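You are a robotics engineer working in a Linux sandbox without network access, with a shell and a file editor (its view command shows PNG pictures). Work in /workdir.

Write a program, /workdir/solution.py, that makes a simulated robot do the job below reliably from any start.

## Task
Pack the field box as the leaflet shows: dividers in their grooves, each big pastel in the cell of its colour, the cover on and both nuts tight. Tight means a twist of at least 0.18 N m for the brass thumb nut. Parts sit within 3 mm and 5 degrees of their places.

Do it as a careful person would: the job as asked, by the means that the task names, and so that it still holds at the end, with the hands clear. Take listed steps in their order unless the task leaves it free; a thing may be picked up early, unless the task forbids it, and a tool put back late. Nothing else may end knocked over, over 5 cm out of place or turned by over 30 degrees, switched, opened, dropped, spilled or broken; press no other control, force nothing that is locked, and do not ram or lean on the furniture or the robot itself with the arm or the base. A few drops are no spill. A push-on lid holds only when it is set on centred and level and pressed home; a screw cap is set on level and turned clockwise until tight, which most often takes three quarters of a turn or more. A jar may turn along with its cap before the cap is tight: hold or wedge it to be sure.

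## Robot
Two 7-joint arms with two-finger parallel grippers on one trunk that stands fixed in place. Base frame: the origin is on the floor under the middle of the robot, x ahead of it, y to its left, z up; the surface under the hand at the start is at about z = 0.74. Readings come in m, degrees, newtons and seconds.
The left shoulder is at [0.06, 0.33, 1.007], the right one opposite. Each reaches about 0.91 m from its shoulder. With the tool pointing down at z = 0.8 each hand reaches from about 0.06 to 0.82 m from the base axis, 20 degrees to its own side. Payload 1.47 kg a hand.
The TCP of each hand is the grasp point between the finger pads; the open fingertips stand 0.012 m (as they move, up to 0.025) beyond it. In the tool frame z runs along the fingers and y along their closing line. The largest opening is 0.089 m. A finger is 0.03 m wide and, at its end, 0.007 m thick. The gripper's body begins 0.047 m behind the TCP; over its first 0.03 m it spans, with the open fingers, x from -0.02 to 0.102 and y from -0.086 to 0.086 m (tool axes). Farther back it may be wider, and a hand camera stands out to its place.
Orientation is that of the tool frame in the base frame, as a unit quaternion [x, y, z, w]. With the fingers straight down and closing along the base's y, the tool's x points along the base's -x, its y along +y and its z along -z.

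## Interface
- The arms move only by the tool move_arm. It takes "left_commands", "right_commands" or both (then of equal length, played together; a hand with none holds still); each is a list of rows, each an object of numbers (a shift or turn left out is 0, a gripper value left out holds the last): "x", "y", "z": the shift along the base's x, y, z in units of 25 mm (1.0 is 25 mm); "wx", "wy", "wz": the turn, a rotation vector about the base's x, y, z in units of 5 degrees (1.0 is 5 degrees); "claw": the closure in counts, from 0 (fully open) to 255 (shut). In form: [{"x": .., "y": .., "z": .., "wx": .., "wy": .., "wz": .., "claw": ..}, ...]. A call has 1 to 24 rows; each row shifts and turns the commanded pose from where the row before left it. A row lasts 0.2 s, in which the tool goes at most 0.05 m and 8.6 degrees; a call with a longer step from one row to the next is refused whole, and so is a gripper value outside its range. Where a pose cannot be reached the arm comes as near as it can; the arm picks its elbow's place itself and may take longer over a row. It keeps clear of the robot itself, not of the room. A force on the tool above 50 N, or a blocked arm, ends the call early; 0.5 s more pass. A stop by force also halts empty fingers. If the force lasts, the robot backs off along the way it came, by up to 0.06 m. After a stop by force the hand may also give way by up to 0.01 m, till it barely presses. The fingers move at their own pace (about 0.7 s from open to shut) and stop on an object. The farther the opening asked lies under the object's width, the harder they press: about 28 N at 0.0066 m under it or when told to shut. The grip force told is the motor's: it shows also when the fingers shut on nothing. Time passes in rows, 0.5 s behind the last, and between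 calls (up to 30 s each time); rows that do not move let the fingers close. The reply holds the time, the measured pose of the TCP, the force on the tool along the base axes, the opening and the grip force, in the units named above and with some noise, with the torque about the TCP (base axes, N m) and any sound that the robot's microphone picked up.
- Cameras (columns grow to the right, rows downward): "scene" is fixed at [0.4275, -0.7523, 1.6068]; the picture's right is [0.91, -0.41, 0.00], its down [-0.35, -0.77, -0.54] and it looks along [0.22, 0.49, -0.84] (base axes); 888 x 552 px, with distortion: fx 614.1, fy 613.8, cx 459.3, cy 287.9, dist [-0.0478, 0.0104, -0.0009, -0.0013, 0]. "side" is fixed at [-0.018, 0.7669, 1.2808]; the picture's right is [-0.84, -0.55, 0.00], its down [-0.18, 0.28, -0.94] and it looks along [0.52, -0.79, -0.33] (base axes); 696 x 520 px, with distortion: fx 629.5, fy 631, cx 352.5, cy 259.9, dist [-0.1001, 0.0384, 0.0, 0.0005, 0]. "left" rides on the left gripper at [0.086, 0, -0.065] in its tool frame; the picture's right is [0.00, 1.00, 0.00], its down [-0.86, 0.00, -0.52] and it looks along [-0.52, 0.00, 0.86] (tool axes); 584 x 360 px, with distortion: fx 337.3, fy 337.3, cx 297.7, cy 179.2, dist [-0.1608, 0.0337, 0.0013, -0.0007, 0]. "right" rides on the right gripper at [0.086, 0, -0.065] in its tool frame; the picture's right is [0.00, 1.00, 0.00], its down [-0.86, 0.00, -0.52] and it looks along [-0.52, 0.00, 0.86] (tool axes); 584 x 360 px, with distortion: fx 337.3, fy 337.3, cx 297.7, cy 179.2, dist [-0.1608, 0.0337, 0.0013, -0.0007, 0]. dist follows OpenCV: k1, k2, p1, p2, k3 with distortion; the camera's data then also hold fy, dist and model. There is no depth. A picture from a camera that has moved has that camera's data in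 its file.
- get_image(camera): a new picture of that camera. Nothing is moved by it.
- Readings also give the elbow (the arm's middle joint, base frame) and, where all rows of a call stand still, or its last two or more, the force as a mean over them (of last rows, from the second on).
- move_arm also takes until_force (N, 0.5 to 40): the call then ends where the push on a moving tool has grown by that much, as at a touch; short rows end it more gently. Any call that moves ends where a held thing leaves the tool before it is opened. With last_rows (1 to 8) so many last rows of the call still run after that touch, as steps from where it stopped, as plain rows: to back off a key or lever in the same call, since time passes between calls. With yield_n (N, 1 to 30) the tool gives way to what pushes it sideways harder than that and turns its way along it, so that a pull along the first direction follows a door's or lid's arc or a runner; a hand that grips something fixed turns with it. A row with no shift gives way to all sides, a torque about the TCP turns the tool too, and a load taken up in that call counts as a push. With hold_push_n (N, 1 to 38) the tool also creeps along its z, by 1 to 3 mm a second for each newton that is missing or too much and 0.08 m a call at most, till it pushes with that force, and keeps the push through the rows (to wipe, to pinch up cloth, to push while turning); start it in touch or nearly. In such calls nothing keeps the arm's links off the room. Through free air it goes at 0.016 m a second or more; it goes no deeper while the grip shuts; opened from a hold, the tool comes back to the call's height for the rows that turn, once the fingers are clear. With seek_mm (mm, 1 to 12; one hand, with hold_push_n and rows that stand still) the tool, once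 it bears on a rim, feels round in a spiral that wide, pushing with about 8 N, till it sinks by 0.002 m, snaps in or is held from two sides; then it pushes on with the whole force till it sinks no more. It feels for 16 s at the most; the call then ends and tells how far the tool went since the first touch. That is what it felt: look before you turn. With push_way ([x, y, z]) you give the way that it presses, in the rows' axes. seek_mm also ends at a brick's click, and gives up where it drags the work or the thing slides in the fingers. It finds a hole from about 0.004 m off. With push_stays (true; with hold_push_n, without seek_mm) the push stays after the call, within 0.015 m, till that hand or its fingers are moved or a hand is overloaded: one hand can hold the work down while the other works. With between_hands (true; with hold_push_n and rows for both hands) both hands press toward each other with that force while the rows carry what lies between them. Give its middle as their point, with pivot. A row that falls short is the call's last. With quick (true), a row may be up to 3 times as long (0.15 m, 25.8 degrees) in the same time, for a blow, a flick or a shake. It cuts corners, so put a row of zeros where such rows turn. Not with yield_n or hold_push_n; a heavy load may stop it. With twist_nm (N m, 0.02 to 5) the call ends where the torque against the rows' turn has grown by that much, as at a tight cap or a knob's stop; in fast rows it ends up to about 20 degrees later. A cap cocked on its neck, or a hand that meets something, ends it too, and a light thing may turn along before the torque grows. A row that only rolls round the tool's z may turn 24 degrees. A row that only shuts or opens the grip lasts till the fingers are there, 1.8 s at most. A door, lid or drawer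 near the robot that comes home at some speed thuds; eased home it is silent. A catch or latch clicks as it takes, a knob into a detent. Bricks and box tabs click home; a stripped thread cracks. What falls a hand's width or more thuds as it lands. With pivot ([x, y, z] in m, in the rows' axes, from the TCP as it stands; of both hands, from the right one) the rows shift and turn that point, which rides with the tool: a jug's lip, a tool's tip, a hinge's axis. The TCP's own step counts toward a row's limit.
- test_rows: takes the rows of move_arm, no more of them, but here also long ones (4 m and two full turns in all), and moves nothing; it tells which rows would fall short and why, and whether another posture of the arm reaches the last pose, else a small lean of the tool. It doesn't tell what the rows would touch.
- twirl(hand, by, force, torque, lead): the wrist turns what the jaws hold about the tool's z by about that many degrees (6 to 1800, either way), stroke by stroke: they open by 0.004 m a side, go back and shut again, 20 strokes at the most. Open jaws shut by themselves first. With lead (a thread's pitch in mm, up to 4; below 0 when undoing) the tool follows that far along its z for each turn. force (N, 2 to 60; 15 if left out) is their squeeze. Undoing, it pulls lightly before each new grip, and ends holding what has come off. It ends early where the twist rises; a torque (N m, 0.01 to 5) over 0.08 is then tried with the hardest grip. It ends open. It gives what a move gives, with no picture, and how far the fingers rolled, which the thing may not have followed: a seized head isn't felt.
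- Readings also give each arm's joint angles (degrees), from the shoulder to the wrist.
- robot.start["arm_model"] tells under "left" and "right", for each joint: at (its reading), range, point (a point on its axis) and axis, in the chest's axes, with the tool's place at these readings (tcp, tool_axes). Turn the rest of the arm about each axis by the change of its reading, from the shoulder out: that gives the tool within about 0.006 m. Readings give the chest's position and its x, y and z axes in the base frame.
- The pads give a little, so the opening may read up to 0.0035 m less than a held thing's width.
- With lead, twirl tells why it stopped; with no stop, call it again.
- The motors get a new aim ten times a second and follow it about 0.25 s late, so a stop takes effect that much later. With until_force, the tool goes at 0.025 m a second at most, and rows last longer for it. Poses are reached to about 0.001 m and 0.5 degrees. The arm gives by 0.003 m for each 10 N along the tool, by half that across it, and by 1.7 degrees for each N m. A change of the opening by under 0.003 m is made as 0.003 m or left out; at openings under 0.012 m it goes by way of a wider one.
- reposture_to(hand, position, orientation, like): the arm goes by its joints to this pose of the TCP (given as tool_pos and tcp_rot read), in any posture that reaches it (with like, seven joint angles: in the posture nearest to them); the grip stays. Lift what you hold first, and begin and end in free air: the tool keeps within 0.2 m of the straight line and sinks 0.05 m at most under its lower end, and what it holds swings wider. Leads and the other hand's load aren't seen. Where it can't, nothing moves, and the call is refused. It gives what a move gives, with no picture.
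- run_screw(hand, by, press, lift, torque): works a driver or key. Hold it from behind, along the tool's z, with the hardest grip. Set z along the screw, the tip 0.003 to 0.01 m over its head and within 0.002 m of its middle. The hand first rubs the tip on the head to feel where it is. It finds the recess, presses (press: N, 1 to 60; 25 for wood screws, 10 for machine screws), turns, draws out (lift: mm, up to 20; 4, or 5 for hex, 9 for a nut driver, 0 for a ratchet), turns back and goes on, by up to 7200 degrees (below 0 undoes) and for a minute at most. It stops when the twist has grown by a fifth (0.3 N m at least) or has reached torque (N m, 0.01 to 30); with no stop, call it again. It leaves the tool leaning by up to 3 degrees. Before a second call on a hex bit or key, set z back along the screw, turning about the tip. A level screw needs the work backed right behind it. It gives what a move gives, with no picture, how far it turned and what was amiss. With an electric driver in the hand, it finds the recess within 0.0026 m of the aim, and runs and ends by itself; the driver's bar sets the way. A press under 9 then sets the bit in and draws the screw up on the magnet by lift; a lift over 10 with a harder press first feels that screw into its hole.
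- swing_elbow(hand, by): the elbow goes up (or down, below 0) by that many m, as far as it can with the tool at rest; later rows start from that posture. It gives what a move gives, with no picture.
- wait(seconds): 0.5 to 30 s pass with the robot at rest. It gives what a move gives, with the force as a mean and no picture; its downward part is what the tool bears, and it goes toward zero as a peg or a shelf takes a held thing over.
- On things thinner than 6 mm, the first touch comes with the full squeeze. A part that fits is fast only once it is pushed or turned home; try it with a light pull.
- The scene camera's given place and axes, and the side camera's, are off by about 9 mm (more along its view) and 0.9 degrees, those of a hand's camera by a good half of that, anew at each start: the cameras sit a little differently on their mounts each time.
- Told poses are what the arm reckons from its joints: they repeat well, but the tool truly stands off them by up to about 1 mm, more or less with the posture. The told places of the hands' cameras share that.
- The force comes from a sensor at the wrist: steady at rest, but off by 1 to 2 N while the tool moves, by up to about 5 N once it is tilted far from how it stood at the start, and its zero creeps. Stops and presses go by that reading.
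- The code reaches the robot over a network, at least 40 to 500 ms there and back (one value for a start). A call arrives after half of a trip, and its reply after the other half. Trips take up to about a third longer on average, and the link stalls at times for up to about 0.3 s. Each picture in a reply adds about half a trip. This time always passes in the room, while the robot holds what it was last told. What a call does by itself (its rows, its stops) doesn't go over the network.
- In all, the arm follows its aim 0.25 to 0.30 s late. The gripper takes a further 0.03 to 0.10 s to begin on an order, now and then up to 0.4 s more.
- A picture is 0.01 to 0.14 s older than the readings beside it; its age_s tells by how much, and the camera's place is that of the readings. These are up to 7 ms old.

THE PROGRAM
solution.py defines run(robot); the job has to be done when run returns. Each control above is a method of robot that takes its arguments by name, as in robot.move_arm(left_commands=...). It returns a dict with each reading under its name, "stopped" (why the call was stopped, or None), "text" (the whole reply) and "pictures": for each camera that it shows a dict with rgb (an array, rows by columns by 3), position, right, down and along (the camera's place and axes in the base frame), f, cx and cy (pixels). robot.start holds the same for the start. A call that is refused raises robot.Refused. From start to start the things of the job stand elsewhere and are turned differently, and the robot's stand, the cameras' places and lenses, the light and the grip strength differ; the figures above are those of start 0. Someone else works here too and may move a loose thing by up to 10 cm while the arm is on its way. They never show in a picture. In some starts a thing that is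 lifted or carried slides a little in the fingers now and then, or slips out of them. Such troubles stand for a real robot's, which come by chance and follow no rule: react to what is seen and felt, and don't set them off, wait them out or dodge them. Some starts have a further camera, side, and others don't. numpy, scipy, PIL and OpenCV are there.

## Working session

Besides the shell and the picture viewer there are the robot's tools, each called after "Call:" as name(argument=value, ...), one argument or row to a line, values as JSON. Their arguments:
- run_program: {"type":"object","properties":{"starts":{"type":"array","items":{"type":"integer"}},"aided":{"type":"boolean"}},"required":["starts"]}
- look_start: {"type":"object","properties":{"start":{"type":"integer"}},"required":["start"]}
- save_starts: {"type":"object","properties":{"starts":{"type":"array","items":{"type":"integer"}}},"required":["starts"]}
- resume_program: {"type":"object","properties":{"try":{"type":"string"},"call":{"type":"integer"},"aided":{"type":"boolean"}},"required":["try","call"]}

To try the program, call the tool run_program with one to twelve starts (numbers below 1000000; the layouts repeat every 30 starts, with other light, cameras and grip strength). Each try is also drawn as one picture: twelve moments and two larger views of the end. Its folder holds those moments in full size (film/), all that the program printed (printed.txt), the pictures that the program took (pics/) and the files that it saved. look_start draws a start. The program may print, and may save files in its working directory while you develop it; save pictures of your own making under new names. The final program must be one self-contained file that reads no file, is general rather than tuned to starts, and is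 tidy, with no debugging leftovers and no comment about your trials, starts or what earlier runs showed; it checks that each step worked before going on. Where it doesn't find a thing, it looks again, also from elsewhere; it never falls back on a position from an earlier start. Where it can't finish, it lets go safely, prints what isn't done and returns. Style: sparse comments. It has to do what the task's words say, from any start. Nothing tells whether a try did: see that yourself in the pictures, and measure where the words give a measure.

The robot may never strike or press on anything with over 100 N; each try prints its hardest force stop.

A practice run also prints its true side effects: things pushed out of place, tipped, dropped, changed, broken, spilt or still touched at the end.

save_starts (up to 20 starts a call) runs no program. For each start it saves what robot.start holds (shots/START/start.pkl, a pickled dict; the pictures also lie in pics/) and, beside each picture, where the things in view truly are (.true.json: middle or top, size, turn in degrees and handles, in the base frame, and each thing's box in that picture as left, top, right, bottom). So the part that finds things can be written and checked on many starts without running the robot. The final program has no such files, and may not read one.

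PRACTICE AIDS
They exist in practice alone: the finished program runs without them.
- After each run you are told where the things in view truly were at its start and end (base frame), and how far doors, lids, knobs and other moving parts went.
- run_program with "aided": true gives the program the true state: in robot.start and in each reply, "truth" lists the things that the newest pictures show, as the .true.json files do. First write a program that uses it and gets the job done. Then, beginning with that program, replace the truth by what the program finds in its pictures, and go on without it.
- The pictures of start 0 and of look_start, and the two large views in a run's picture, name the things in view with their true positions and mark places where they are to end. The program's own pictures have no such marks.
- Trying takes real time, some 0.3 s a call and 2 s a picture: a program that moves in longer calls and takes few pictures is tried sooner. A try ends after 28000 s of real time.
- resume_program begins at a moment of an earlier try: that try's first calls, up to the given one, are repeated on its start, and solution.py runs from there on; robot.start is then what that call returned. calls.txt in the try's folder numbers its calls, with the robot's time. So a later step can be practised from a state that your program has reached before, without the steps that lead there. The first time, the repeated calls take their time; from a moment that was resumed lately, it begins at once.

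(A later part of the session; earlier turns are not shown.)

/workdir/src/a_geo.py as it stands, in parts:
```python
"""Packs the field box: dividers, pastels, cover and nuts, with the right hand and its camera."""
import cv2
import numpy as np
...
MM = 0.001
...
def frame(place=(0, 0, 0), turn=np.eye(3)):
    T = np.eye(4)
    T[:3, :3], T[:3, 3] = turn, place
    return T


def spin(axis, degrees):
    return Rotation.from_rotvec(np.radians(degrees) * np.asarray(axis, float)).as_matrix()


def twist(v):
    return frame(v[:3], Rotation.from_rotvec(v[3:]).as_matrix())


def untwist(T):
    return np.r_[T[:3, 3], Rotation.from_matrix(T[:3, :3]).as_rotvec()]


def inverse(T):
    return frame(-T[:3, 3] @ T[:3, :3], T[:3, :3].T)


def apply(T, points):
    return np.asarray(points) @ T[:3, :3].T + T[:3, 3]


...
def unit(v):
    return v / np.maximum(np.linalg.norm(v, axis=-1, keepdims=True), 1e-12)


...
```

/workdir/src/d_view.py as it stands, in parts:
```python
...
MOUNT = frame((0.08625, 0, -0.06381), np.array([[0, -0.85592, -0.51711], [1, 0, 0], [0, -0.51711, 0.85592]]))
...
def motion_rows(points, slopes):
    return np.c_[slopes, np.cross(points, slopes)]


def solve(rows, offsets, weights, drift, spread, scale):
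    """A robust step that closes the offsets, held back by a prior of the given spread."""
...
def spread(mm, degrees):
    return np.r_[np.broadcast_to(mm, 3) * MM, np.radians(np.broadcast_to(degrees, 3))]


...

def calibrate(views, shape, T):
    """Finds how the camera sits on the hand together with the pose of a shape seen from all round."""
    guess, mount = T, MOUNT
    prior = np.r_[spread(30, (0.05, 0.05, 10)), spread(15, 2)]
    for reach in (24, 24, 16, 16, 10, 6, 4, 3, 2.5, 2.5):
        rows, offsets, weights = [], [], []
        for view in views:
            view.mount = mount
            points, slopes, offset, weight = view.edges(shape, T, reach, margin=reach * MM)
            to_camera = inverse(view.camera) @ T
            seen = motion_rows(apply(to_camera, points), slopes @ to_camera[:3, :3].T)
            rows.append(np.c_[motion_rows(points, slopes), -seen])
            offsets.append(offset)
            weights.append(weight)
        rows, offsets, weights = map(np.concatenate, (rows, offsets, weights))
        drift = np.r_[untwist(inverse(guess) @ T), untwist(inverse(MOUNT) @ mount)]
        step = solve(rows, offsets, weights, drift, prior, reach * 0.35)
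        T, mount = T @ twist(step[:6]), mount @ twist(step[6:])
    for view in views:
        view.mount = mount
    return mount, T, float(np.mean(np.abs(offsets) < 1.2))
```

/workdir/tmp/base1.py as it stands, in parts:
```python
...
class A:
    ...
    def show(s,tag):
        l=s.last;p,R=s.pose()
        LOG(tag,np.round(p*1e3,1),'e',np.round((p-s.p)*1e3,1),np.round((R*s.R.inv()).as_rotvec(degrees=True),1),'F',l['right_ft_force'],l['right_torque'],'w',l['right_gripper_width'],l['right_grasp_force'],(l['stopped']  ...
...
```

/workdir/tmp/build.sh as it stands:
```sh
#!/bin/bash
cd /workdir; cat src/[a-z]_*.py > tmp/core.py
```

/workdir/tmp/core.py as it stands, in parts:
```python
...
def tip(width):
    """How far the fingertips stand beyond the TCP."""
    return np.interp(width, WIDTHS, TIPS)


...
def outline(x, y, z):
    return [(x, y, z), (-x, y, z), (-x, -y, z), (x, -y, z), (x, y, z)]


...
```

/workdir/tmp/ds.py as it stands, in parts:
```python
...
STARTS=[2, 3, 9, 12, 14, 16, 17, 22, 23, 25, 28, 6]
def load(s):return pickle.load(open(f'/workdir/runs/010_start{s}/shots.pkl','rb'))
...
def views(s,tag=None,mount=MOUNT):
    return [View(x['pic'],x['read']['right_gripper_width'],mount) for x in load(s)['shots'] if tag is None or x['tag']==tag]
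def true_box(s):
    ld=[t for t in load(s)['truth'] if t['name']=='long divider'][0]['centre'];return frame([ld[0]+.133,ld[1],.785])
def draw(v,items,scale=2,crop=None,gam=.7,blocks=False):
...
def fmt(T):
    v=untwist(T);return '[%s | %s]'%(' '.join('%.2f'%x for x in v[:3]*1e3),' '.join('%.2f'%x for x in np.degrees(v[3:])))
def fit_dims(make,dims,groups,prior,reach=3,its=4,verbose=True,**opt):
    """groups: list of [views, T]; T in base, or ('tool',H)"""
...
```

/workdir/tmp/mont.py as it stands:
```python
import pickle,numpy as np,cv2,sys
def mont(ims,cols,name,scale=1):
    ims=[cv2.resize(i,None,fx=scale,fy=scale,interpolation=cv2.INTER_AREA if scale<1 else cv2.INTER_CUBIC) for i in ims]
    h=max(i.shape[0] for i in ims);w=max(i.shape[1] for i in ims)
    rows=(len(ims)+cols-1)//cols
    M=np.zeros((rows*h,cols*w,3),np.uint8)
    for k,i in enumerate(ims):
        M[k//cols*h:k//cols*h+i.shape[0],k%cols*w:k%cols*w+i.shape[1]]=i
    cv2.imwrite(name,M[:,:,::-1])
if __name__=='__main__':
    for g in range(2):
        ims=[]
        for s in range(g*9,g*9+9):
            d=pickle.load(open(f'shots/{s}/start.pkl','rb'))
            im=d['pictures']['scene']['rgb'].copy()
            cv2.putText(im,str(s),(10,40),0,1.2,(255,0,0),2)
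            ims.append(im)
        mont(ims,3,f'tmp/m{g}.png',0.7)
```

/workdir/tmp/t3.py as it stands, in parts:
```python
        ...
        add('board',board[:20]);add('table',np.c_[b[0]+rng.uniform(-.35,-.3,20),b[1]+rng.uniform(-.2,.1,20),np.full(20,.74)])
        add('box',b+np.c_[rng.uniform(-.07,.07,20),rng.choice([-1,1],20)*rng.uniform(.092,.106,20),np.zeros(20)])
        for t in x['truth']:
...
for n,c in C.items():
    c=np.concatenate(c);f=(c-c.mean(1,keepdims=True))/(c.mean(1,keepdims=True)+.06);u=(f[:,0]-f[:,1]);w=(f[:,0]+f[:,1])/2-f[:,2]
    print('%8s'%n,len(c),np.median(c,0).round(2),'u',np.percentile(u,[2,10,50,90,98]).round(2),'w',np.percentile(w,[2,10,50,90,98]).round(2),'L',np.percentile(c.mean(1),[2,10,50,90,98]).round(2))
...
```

View /workdir/tmp/a.png

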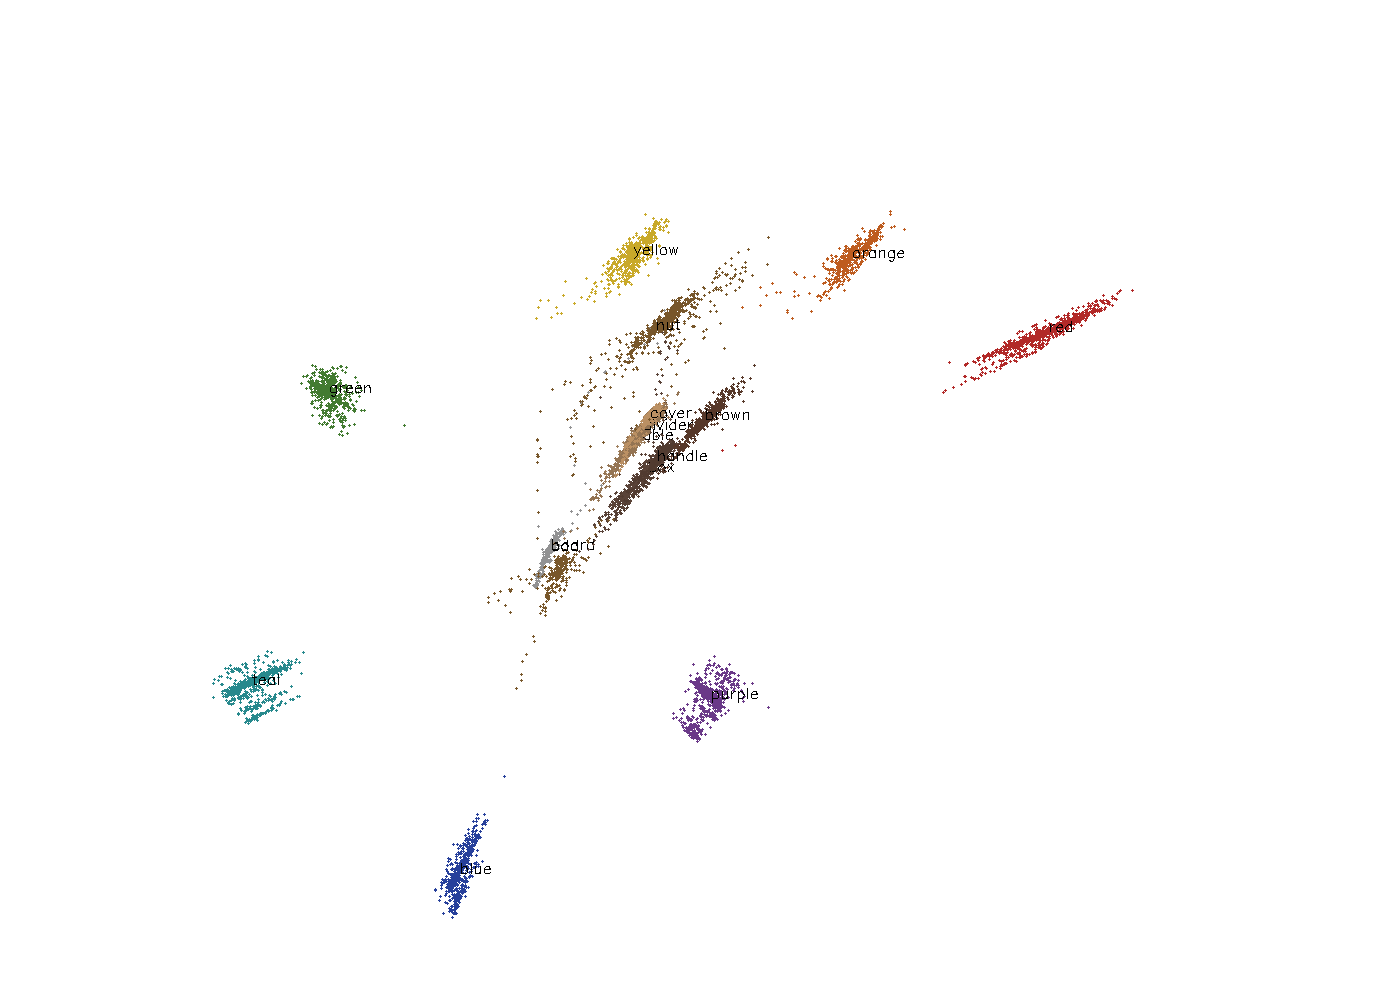

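```bash
cd /workdir; cat > src/c_shapes.py <<'E'


# ---------------------------------------------------------------- shapes (sizes in mm)

def block(x, y, z):
    return np.array([x, y, z], float).T * MM


def ring(a, b, z, n):
    t = np.arange(n) * 2 * np.pi / n
    return np.c_[a * np.cos(t), b * np.sin(t), np.full(n, z)]


def closed(points):
    return [*points, points[0]]


def oblong(x, y, z):
    return closed([(x, y, z), (-x, y, z), (-x, -y, z), (x, -y, z)])


def twice(lines):
    return [np.array(line) * (s, s, 1) for line in lines for s in (1, -1)]


def hidden(eye, points, blocks):
    """Which points have one of the blocks between themselves and the eye."""
    if not len(blocks):
        return np.zeros(len(points), bool)
    t = (np.asarray(blocks)[:, :, None] - points) / (unit(eye - points) + 1e-9)
    enter, leave = t.min(1).max(2), t.max(1).min(2)
    return ((leave - np.maximum(enter, 0) > 0.3 * MM) & (enter < np.linalg.norm(eye - points, axis=1))).any(0)


class Shape:
    """Short pieces of edge: sharp lines, rims with a known outside, and the hulls of rounded bodies."""

    def __init__(self, lines=(), blocks=(), rounds=(), rims=(), spacing=4.0):
        self.blocks = [b + np.array([[0.05], [-0.05]]) * MM for b in blocks]
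        none = np.zeros(3)
        edges = [(a, b, none, none) for line in lines for a, b in zip(line, line[1:])]
        edges += [(a, b, outside, none) for a, b, outside in rims]
        for points in rounds:
            hull = ConvexHull(points)
            for i, j in np.ndindex(len(hull.simplices), 3):
                k = hull.neighbors[i, j]
                one, other = hull.equations[[i, k], :3]
                if i < k and one @ other < 0.9999:
                    edges.append((*points[np.delete(hull.simplices[i], j)], one, other))
        pieces = []
        for a, b, one, other in np.array(edges, float):
            n = max(1, round(np.linalg.norm(b - a) / spacing))
            pieces += [((a + (b - a) * (i + 0.5) / n) * MM, (b - a) / n / 2 * MM, one, other) for i in range(n)]
        self.points, self.halves, self.one, self.other = np.array(pieces).transpose(1, 0, 2)

    def seen_from(self, eye):
        """The middles and half lengths of the visible pieces, and which way is out on an outline."""
        one, other = (np.sum((eye - self.points) * n, 1) for n in (self.one, self.other))
        keep = np.flatnonzero(one * other <= 0)
        keep = keep[~hidden(eye, self.points[keep], self.blocks)]
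        return self.points[keep], self.halves[keep], (self.one + self.other)[keep]


def hand_blocks(width, margin=0.0):
    """The fingers in the tool frame."""
    y, z = width / 2 / MM, tip(width) / MM
    half = [block((-15, 15), (y, y + 7), (z - 40, z)), block((-8, 8), (y, y + 14), (z - 45, z - 9.5)),
            block((-18, 18), (y, y + 30), (-47, z - 41))]
    return [b + [[-margin], [margin]] for b in half + [np.sort(b * (1, -1, 1), 0) for b in half]]


def finger_shape():
    """The outline of the open fingers as the hand camera sees it."""
    rims = [((11, 44.8, 11.9), (-11, 44.8, 11.9), Z), ((-15.35, 44.8, 6), (-15.35, 44.8, -14.5), -X),
            ((15, 52, 10), (15, 52, -2), Y), ((15, 47.5, 11.2), (15, 50, 11.2), Z), ((8, 58.2, -3), (8, 58.2, -20), Y)]
    return Shape(rims=[np.array(rim) * (1, s, 1) for rim in rims for s in (1, -1)], spacing=1.5)


def box_shape():
    """The origin is the middle of the rim; y runs from stud to stud."""
    notch = ((0, -2.45), (3.5, -2.45), (3.5, 2.45), (0, 2.45))
    side = [(70.1, -86.1, 0), *[(70.1 + d, y + s, 0) for y in (-44, 0, 44) for d, s in notch], (70.1, 86.1, 0),
            *[(-s, 86.1 + d, 0) for d, s in notch], (-70.1, 86.1, 0)]
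    corners = [[(79, y, 0), (79, y, -33)] for y in (110, -110)]
    studs = [np.r_[ring(3, 3, 0, 16), ring(3, 3, 19, 16)] + (0, y, 0) for y in (100, -100)]
    return Shape(twice([side, *corners]) + [oblong(79, 110, 0)], [block((-79, 79), (-110, 110), (-33, 0))], studs)


def divider_shape(half, notches, stand=0, thick=2, gap=2.3, deep=12.5, high=25, batten=8, wide=7):
    """The origin is the middle of the top edge; x runs along it. `stand` adds the battens that hold it."""
    stops = [-half, *[x + s * gap for x in notches for s in (-1, 1)], half]
    teeth = list(zip(stops[::2], stops[1::2]))
    blocks = [block((-half, half), (-thick, thick), (-high, -deep))] + [block(t, (-thick, thick), (-deep - 1, 0)) for t in teeth]
    lines = [closed([(a, thick, 0), (b, thick, 0), (b, -thick, 0), (a, -thick, 0)]) for a, b in teeth]
    lines += [[(x, y, 0), (x, y, -high if abs(x) == half else -deep)] for x in stops for y in (thick, -thick)]
    lines += [oblong(half, thick, -high)]
    if stand:
        blocks += [block((-stand, stand), (-wide, wide), (-high - 1, batten - high))]
        lines += [oblong(stand, wide, batten - high)]
    return Shape(lines, blocks)


def cover_shape(x=79, y=110, hole=3.5, at=100, thick=5, hx=9, hy=40, hz=27):
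    """The origin is the middle of the plate's top; y runs from hole to hole."""
    holes = [closed(ring(hole, hole, 0, 16) + (0, s * at, 0)) for s in (1, -1)]
    handle = np.array(oblong(hx, hy, 0) + oblong(hx, hy, hz), float)
    return Shape([oblong(x, y, 0), *holes], [block((-hx, hx), (-hy, hy), (0, hz))], [handle])


def pastel_shape(a=11.2, b=10, half=29.8, end=2.5, face=2.5):
    """x runs along it."""
    rings = [ring(a - d, b - d, s * x, 24) for d, x in ((0, half - end), (face, half)) for s in (1, -1)]
    return Shape(rounds=[np.concatenate(rings)[:, [2, 0, 1]]], spacing=3)


def nut_shape(r=12.6, disc=11, boss=7.5, hole=3):
    """The origin is the middle of its top face; z points up out of it."""
    return Shape([closed(ring(hole, hole, 0, 12))], [block((-r*.9, r*.9), (-r*.45, r*.45), (-disc, 0)),block((-r*.45, r*.45), (-r*.9, r*.9), (-disc, 0)),block((-r*.7, r*.7), (-r*.7, r*.7), (-disc, 0))],
                 [np.r_[ring(r, r, 0, 24), ring(r, r, -disc, 24)], np.r_[ring(boss, boss, -disc, 16), ring(boss, boss, -15, 16)]], spacing=3)
E
python - <<'E'
import re
s=open('/workdir/src/d_view.py').read()
s=s[:s.index('def calibrate')]+'''def mount_rows(view, T, points, slopes):
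    to_camera = inverse(view.camera) @ T
    return -motion_rows(apply(to_camera, points), slopes @ to_camera[:3, :3].T)


def mount_from_fingers(views):
    """A first estimate of how the camera sits on the hand, from where the open fingers show."""
    brightest = np.max([v.image.mean(2) for v in views], 0)
    dark = cv2.GaussianBlur((brightest < 0.5 * np.median(brightest)).astype(np.float32), (0, 0), 1.5)
    view = copy.copy(views[0])
    for reach in (60, 40, 25, 12, 6, 4):
        points, slopes, offsets, weights = view.edges(FINGERS, view.tool, reach, image=dark, margin=-2 * MM)
        rows = mount_rows(view, view.tool, points, slopes)
        drift = untwist(inverse(MOUNT) @ view.mount)
        view.mount = view.mount @ twist(solve(rows, offsets, weights, drift, spread(10, 0.05), reach * 0.5))
    return view.mount


def calibrate(views, T):
    """Fits the camera's mount and the box together, on views from all round and on the open fingers."""
    guess, mount = T, views[0].mount
    prior = np.r_[spread(30, (0.01, 0.01, 10)), spread(15, 2)]
    fingers = copy.copy(views[0])
    fingers.image = np.median([v.image for v in views], 0).astype(np.float32)
    for reach in (10, 8, 6, 4, 3, 2.5, 2.5):
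        points, slopes, offset, weight = fingers.edges(FINGERS, fingers.tool, reach, margin=-2 * MM)
        found = [(np.c_[np.zeros((len(points), 6)), mount_rows(fingers, fingers.tool, points, slopes)], offset, 4 * weight)]
        for view in views:
            points, slopes, offset, weight = view.edges(BOX, T, reach, margin=reach * MM)
            found.append((np.c_[motion_rows(points, slopes), mount_rows(view, T, points, slopes)], offset, weight))
        rows, offsets, weights = map(np.concatenate, zip(*found))
        drift = np.r_[untwist(inverse(guess) @ T), untwist(inverse(MOUNT) @ mount)]
        step = solve(rows, offsets, weights, drift, prior, reach * 0.35)
        T, mount = T @ twist(step[:6]), mount @ twist(step[6:])
        for view in (*views, fingers):
            view.mount = mount
    return mount, T, float(np.mean(np.abs(offsets) < 1.5))


BOX, FINGERS = box_shape(), finger_shape()
'''
open('/workdir/src/d_view.py','w').write(s)
E
sed -i 's/^import cv2/import copy\n\nimport cv2/' src/a_geo.py; tmp/build.sh
cat > tmp/t1.py <<'E'
import sys;sys.path.insert(0,'/workdir/tmp')
from ds import *
import time
M={}
for s in STARTS:
    t=time.time();m0=mount_from_fingers(views(s,'survey'))
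    V=views(s,'box',m0)+views(s,'survey',m0)
    m,T,q=calibrate(V,true_box(s)@twist([.002,.002,.002,0,0,0]));M[s]=m,T
    print(s,fmt(inverse(m)@m0),fmt(inverse(MOUNT)@m),fmt(inverse(true_box(s))@T),round(q,2),round(time.time()-t,1))
pickle.dump(M,open('tmp/cal.pkl','wb'))
s=9;V=views(s,None,M[s][0]);D=load(s);ims=[]
for v,x in zip(V,D['shots']):
    it=[]
    for t in x['truth']:
        c=np.array(t['centre'])+M[s][1][:3,3]-true_box(s)[:3,3]+[0,0,.001]
        if 'long' in t['name']:it.append((divider_shape(89,(-44,0,44),50),frame(c+[0,0,.0125],spin(Z,90))))
        if 'short' in t['name']:it.append((divider_shape(73,(),45),frame(c+[0,0,.0125],spin(Z,90))))
        if 'cover' in t['name']:it.append((cover_shape(),frame(c-[0,0,.011],spin(Z,t['yaw']+90))))
    if 'div' in x['tag'] or 'cover' in x['tag']:ims.append(draw(v,it))
mont(ims[1:],2,'tmp/a.png',.8)
E
python tmp/t1.py
```

```text
2 [-0.27 -0.47 0.33 | -0.14 0.13 -0.00] [6.81 1.03 -9.50 | 0.14 -0.14 -0.01] [-0.94 0.49 -1.54 | -0.00 0.01 -0.03] 0.95 0.5
3 [0.48 -0.59 1.02 | 0.14 0.27 0.85] [-4.62 3.47 -3.12 | -0.14 -0.27 -0.86] [-0.32 0.29 -0.79 | 0.00 0.00 -0.00] 0.95 0.4
9 [0.44 0.05 0.04 | 0.08 -0.28 -0.21] [-4.57 -0.46 -9.69 | -0.08 0.29 0.23] [0.03 -0.25 -0.88 | -0.01 -0.00 -0.01] 0.96 0.4
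12 [-1.00 -1.05 0.60 | -0.41 0.33 -0.27] [5.03 1.32 -6.61 | 0.41 -0.32 0.28] [0.19 0.25 -0.84 | -0.00 -0.00 0.01] 0.96 0.4
14 [-0.88 -0.88 0.44 | -0.28 0.23 -0.51] [3.87 -4.13 6.47 | 0.28 -0.23 0.52] [0.08 -0.09 -0.74 | 0.00 0.00 -0.02] 0.91 0.4
16 [-0.05 -0.62 0.27 | -0.31 0.12 0.17] [3.37 -0.69 7.31 | 0.31 -0.13 -0.19] [0.28 0.54 -1.37 | 0.00 0.00 -0.02] 0.95 0.4
17 [-0.22 -0.26 0.15 | -0.08 -0.18 -0.49] [0.60 2.68 3.00 | 0.08 0.19 0.51] [-0.11 -1.18 -1.19 | 0.00 -0.00 -0.09] 0.91 0.4
22 [0.57 0.22 -0.05 | 0.28 -0.42 -0.31] [-0.71 -4.49 -5.23 | -0.28 0.43 0.33] [-0.42 0.00 -1.81 | -0.00 0.01 -0.03] 0.95 0.4
23 [0.61 -0.36 0.28 | -0.01 -0.17 0.33] [-3.99 4.12 2.25 | 0.01 0.16 -0.35] [0.61 -1.14 -1.41 | -0.00 -0.00 -0.12] 0.96 0.4
25 [-0.90 -0.02 0.17 | 0.18 0.39 -0.04] [3.31 -2.56 -11.89 | -0.18 -0.40 0.04] [-0.15 -0.36 -1.50 | -0.01 0.00 0.02] 0.9 0.4
28 [-0.60 -0.16 0.02 | 0.03 0.34 0.08] [2.61 -1.65 2.20 | -0.03 -0.35 -0.10] [0.34 0.65 -1.19 | -0.00 -0.00 0.07] 0.9 0.4
6 [-0.67 -0.62 0.42 | -0.22 0.14 -0.42] [0.22 -4.78 1.49 | 0.22 -0.13 0.44] [-0.40 0.52 -1.21 | -0.00 0.01 -0.04] 0.92 0.4
```

View /workdir/tmp/a.png

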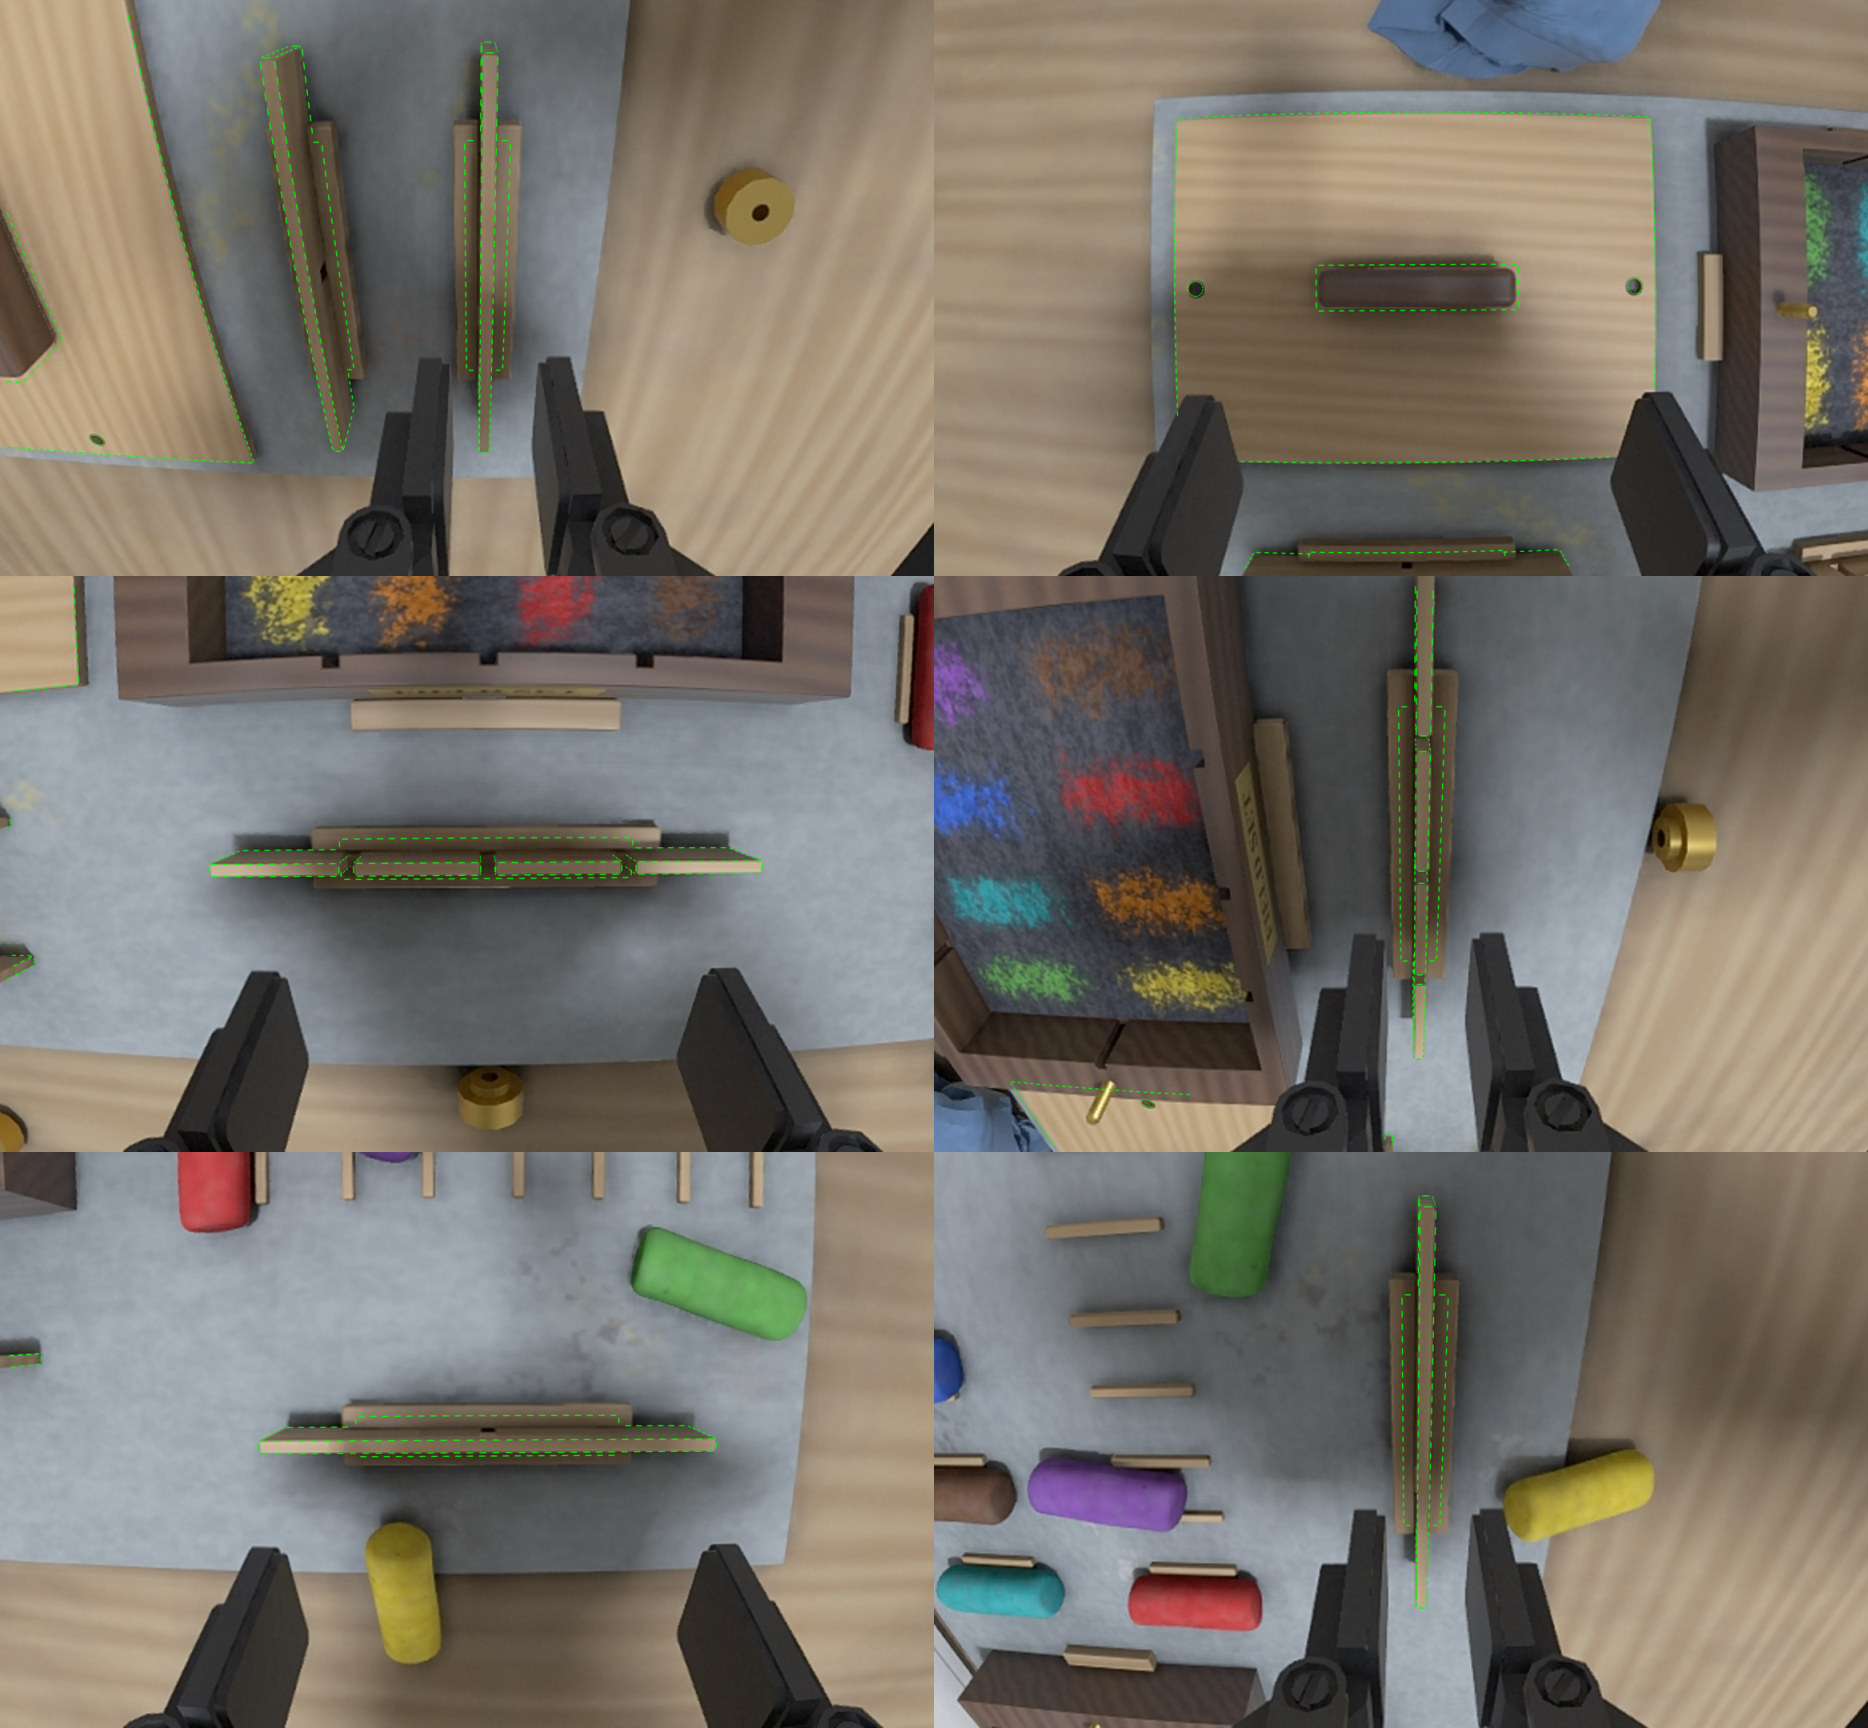

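```bash
cd /workdir; sed -i 's/+.06);u=/+.015);u=/' tmp/t3.py; sed -i "s/^        add('box',/        add('felt',b+np.c_[rng.uniform(-.005,.005,20),rng.uniform(-.07,.07,20),np.full(20,-.025)]) if x['tag']=='box' else 0\n        add('cloth',b+np.c_[rng.uniform(.15,.2,20),rng.uniform(.17,.22,20),np.full(20,0)]) if x['tag']=='box' else 0\n        add('box',/" tmp/t3.py; python tmp/t3.py | tail -19 | cut -c1-170
cat > tmp/t4.py <<'E'
import sys;sys.path.insert(0,'/workdir/tmp')
from ds import *
M=pickle.load(open('tmp/cal.pkl','rb'))
G={'long':[],'short':[],'cover':[]}
for s in (2,3,9,12,16,23):
  V=views(s,None,M[s][0]);D=load(s)
  for t in D['truth']:
    c=np.array(t['centre'])+M[s][1][:3,3]-true_box(s)[:3,3]+[0,0,.001];n=t['name']
    vs=[v for v,x in zip(V,D['shots']) if x['tag'].startswith(n) and np.linalg.norm((v.tool[:3,3]-c)[:2])<.13 and x['read']['right_joint angles'][5]>0]
    if 'long' in n:G['long'].append([vs,frame(c+[0,0,.0125],spin(Z,90))])
    if 'short' in n and c[1]<-.3 and vs:G['short'].append([vs,frame(c+[0,0,.0125],spin(Z,90))])
    if 'cover' in n:G['cover'].append([vs,frame(c-[0,0,.011],spin(Z,t['yaw']+90))])
for k,mk,d in (('long',lambda **k:divider_shape(notches=(-44,0,44),**k),dict(half=89.1,stand=59.3,thick=2.01,gap=2.3,wide=10.6,batten=8)),('short',lambda **k:divider_shape(notches=(),**k),dict(half=73.1,stand=49.3,thick=2.01,wide=10.6,batten=8)),('cover',cover_shape,dict(x=79.1,y=110.1,hole=3.5,at=100,hx=8.1,hy=40.1,hz=26.1))):
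    d=fit_dims(mk,d,G[k],spread((2,2,.1),(.1,.1,1)),reach=4,verbose=False);fit_dims(mk,d,G[k],spread((2,2,.3),(.1,.1,1)),reach=2.5)
    print([fmt(g[1]) for g in G[k]][:3])
E
python tmp/t4.py | sed 's/np.float64//g'
```

```text
   board 2139 [0.99 0.99 0.99] u [-0.05 -0.02  0.    0.02  0.24] w [-0.08 -0.05  0.    0.05  0.7 ] L [0.42 0.53 0.99 1.12 1.2 ]
   table 827 [1.08 0.87 0.64] u [0.2  0.22 0.26 0.29 0.31] w [0.32 0.36 0.39 0.44 0.47] L [0.36 0.43 0.87 1.02 1.09]
     box 2348 [0.61 0.46 0.38] u [0.16 0.22 0.31 0.37 0.39] w [0.12 0.19 0.29 0.37 0.67] L [0.23 0.35 0.48 0.6  0.74]
 divider 3601 [1.   0.78 0.56] u [0.17 0.23 0.28 0.34 0.36] w [0.25 0.34 0.43 0.5  0.53] L [0.38 0.46 0.78 1.1  1.23]
  yellow 1963 [1.33 1.12 0.28] u [0.14 0.2  0.25 0.31 0.34] w [0.91 0.97 1.04 1.12 1.18] L [0.43 0.52 0.91 1.1  1.18]
  orange 1553 [1.29 0.63 0.21] u [0.76 0.85 0.92 1.03 1.08] w [0.9  0.96 1.05 1.16 1.22] L [0.3  0.39 0.71 0.91 0.99]
     red 2697 [1.2  0.28 0.27] u [1.32 1.41 1.54 1.7  1.84] w [0.67 0.72 0.79 0.88 0.96] L [0.25 0.31 0.59 0.69 0.74]
   brown 2053 [0.58 0.38 0.28] u [0.4  0.44 0.49 0.59 0.66] w [0.38 0.42 0.49 0.6  0.68] L [0.15 0.19 0.41 0.49 0.53]
   green 1806 [0.45 0.83 0.33] u [-0.77 -0.74 -0.69 -0.64 -0.6 ] w [0.48 0.52 0.57 0.65 0.71] L [0.22 0.3  0.53 0.71 0.77]
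    teal 2463 [0.26 0.92 0.94] u [-1.05 -0.97 -0.91 -0.84 -0.8 ] w [-0.55 -0.52 -0.47 -0.43 -0.4 ] L [0.26 0.42 0.71 0.81 0.87]
    blue 1580 [0.27 0.44 1.05] u [-0.34 -0.31 -0.28 -0.24 -0.21] w [-1.28 -1.24 -1.16 -1.06 -1.01] L [0.25 0.32 0.59 0.71 0.74]
  purple 2628 [0.71 0.38 0.91] u [0.43 0.45 0.49 0.55 0.62] w [-0.6  -0.57 -0.53 -0.48 -0.46] L [0.25 0.34 0.67 0.79 0.84]
  handle 951 [0.54 0.39 0.32] u [0.23 0.27 0.34 0.38 0.39] w [0.19 0.24 0.34 0.38 0.4 ] L [0.23 0.26 0.42 0.51 0.58]
   cover 1136 [1.25 0.97 0.66] u [0.23 0.25 0.3  0.32 0.34] w [0.35 0.41 0.46 0.49 0.51] L [0.58 0.85 0.96 1.06 1.12]
     nut 3197 [0.81 0.59 0.28] u [-0.07  0.01  0.32  0.43  0.58] w [-0.17 -0.1   0.78  0.9   1.03] L [0.15 0.2  0.54 1.25 1.58]
    felt 1680 [0.28 0.28 0.31] u [-0.09 -0.02  0.02  0.06  0.09] w [-0.2  -0.14 -0.09 -0.04 -0.  ] L [0.12 0.16 0.29 0.4  0.47]
   cloth 86 [0.43 0.58 0.8 ] u [-0.28 -0.26 -0.24 -0.22 -0.18] w [-0.57 -0.52 -0.47 -0.44 -0.39] L [0.23 0.36 0.6  0.77 0.81]
     odd 1 [1. 1. 1.] u [0. 0. 0. 0. 0.] w [0. 0. 0. 0. 0.] L [1. 1. 1. 1. 1.]
{'name': 'blue painting t-shirt', 'centre': [0.953, -0.022, 0.784], 'corners': [[0.869, 0.078, 0.742], [0.89, -0.098, 0.801], [1.043, -0.093, 0.743], [1.018, 0.125, 0.747
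{'half': (88.67), 'stand': (59.78), 'thick': (1.99), 'gap': (2.63), 'wide': (10.43), 'batten': (8.03)} 0.2687814028706536
['[597.13 -199.52 774.43 | 0.04 0.16 90.02]', '[597.85 -199.48 775.70 | 0.10 0.10 90.01]', '[597.94 -200.23 774.91 | 0.07 -0.02 89.99]']
{'half': (72.38), 'stand': (49.68), 'thick': (1.96), 'wide': (10.53), 'batten': (7.42)} 0.24896531750710588
['[568.38 -457.79 774.88 | -0.00 -0.06 90.05]', '[567.91 -459.74 775.97 | -0.02 0.12 90.04]', '[568.27 -460.23 775.92 | -0.09 0.08 90.04]']
{'x': (78.57), 'y': (110.06), 'hole': (3.91), 'at': (99.52), 'hx': (7.29), 'hy': (39.16), 'hz': (24.78)} 0.10855608331333703
['[739.85 55.09 754.77 | 0.06 0.19 -0.12]', '[740.45 55.23 756.45 | 0.05 0.02 -0.02]', '[740.63 54.80 756.32 | 0.00 0.04 0.04]']
```

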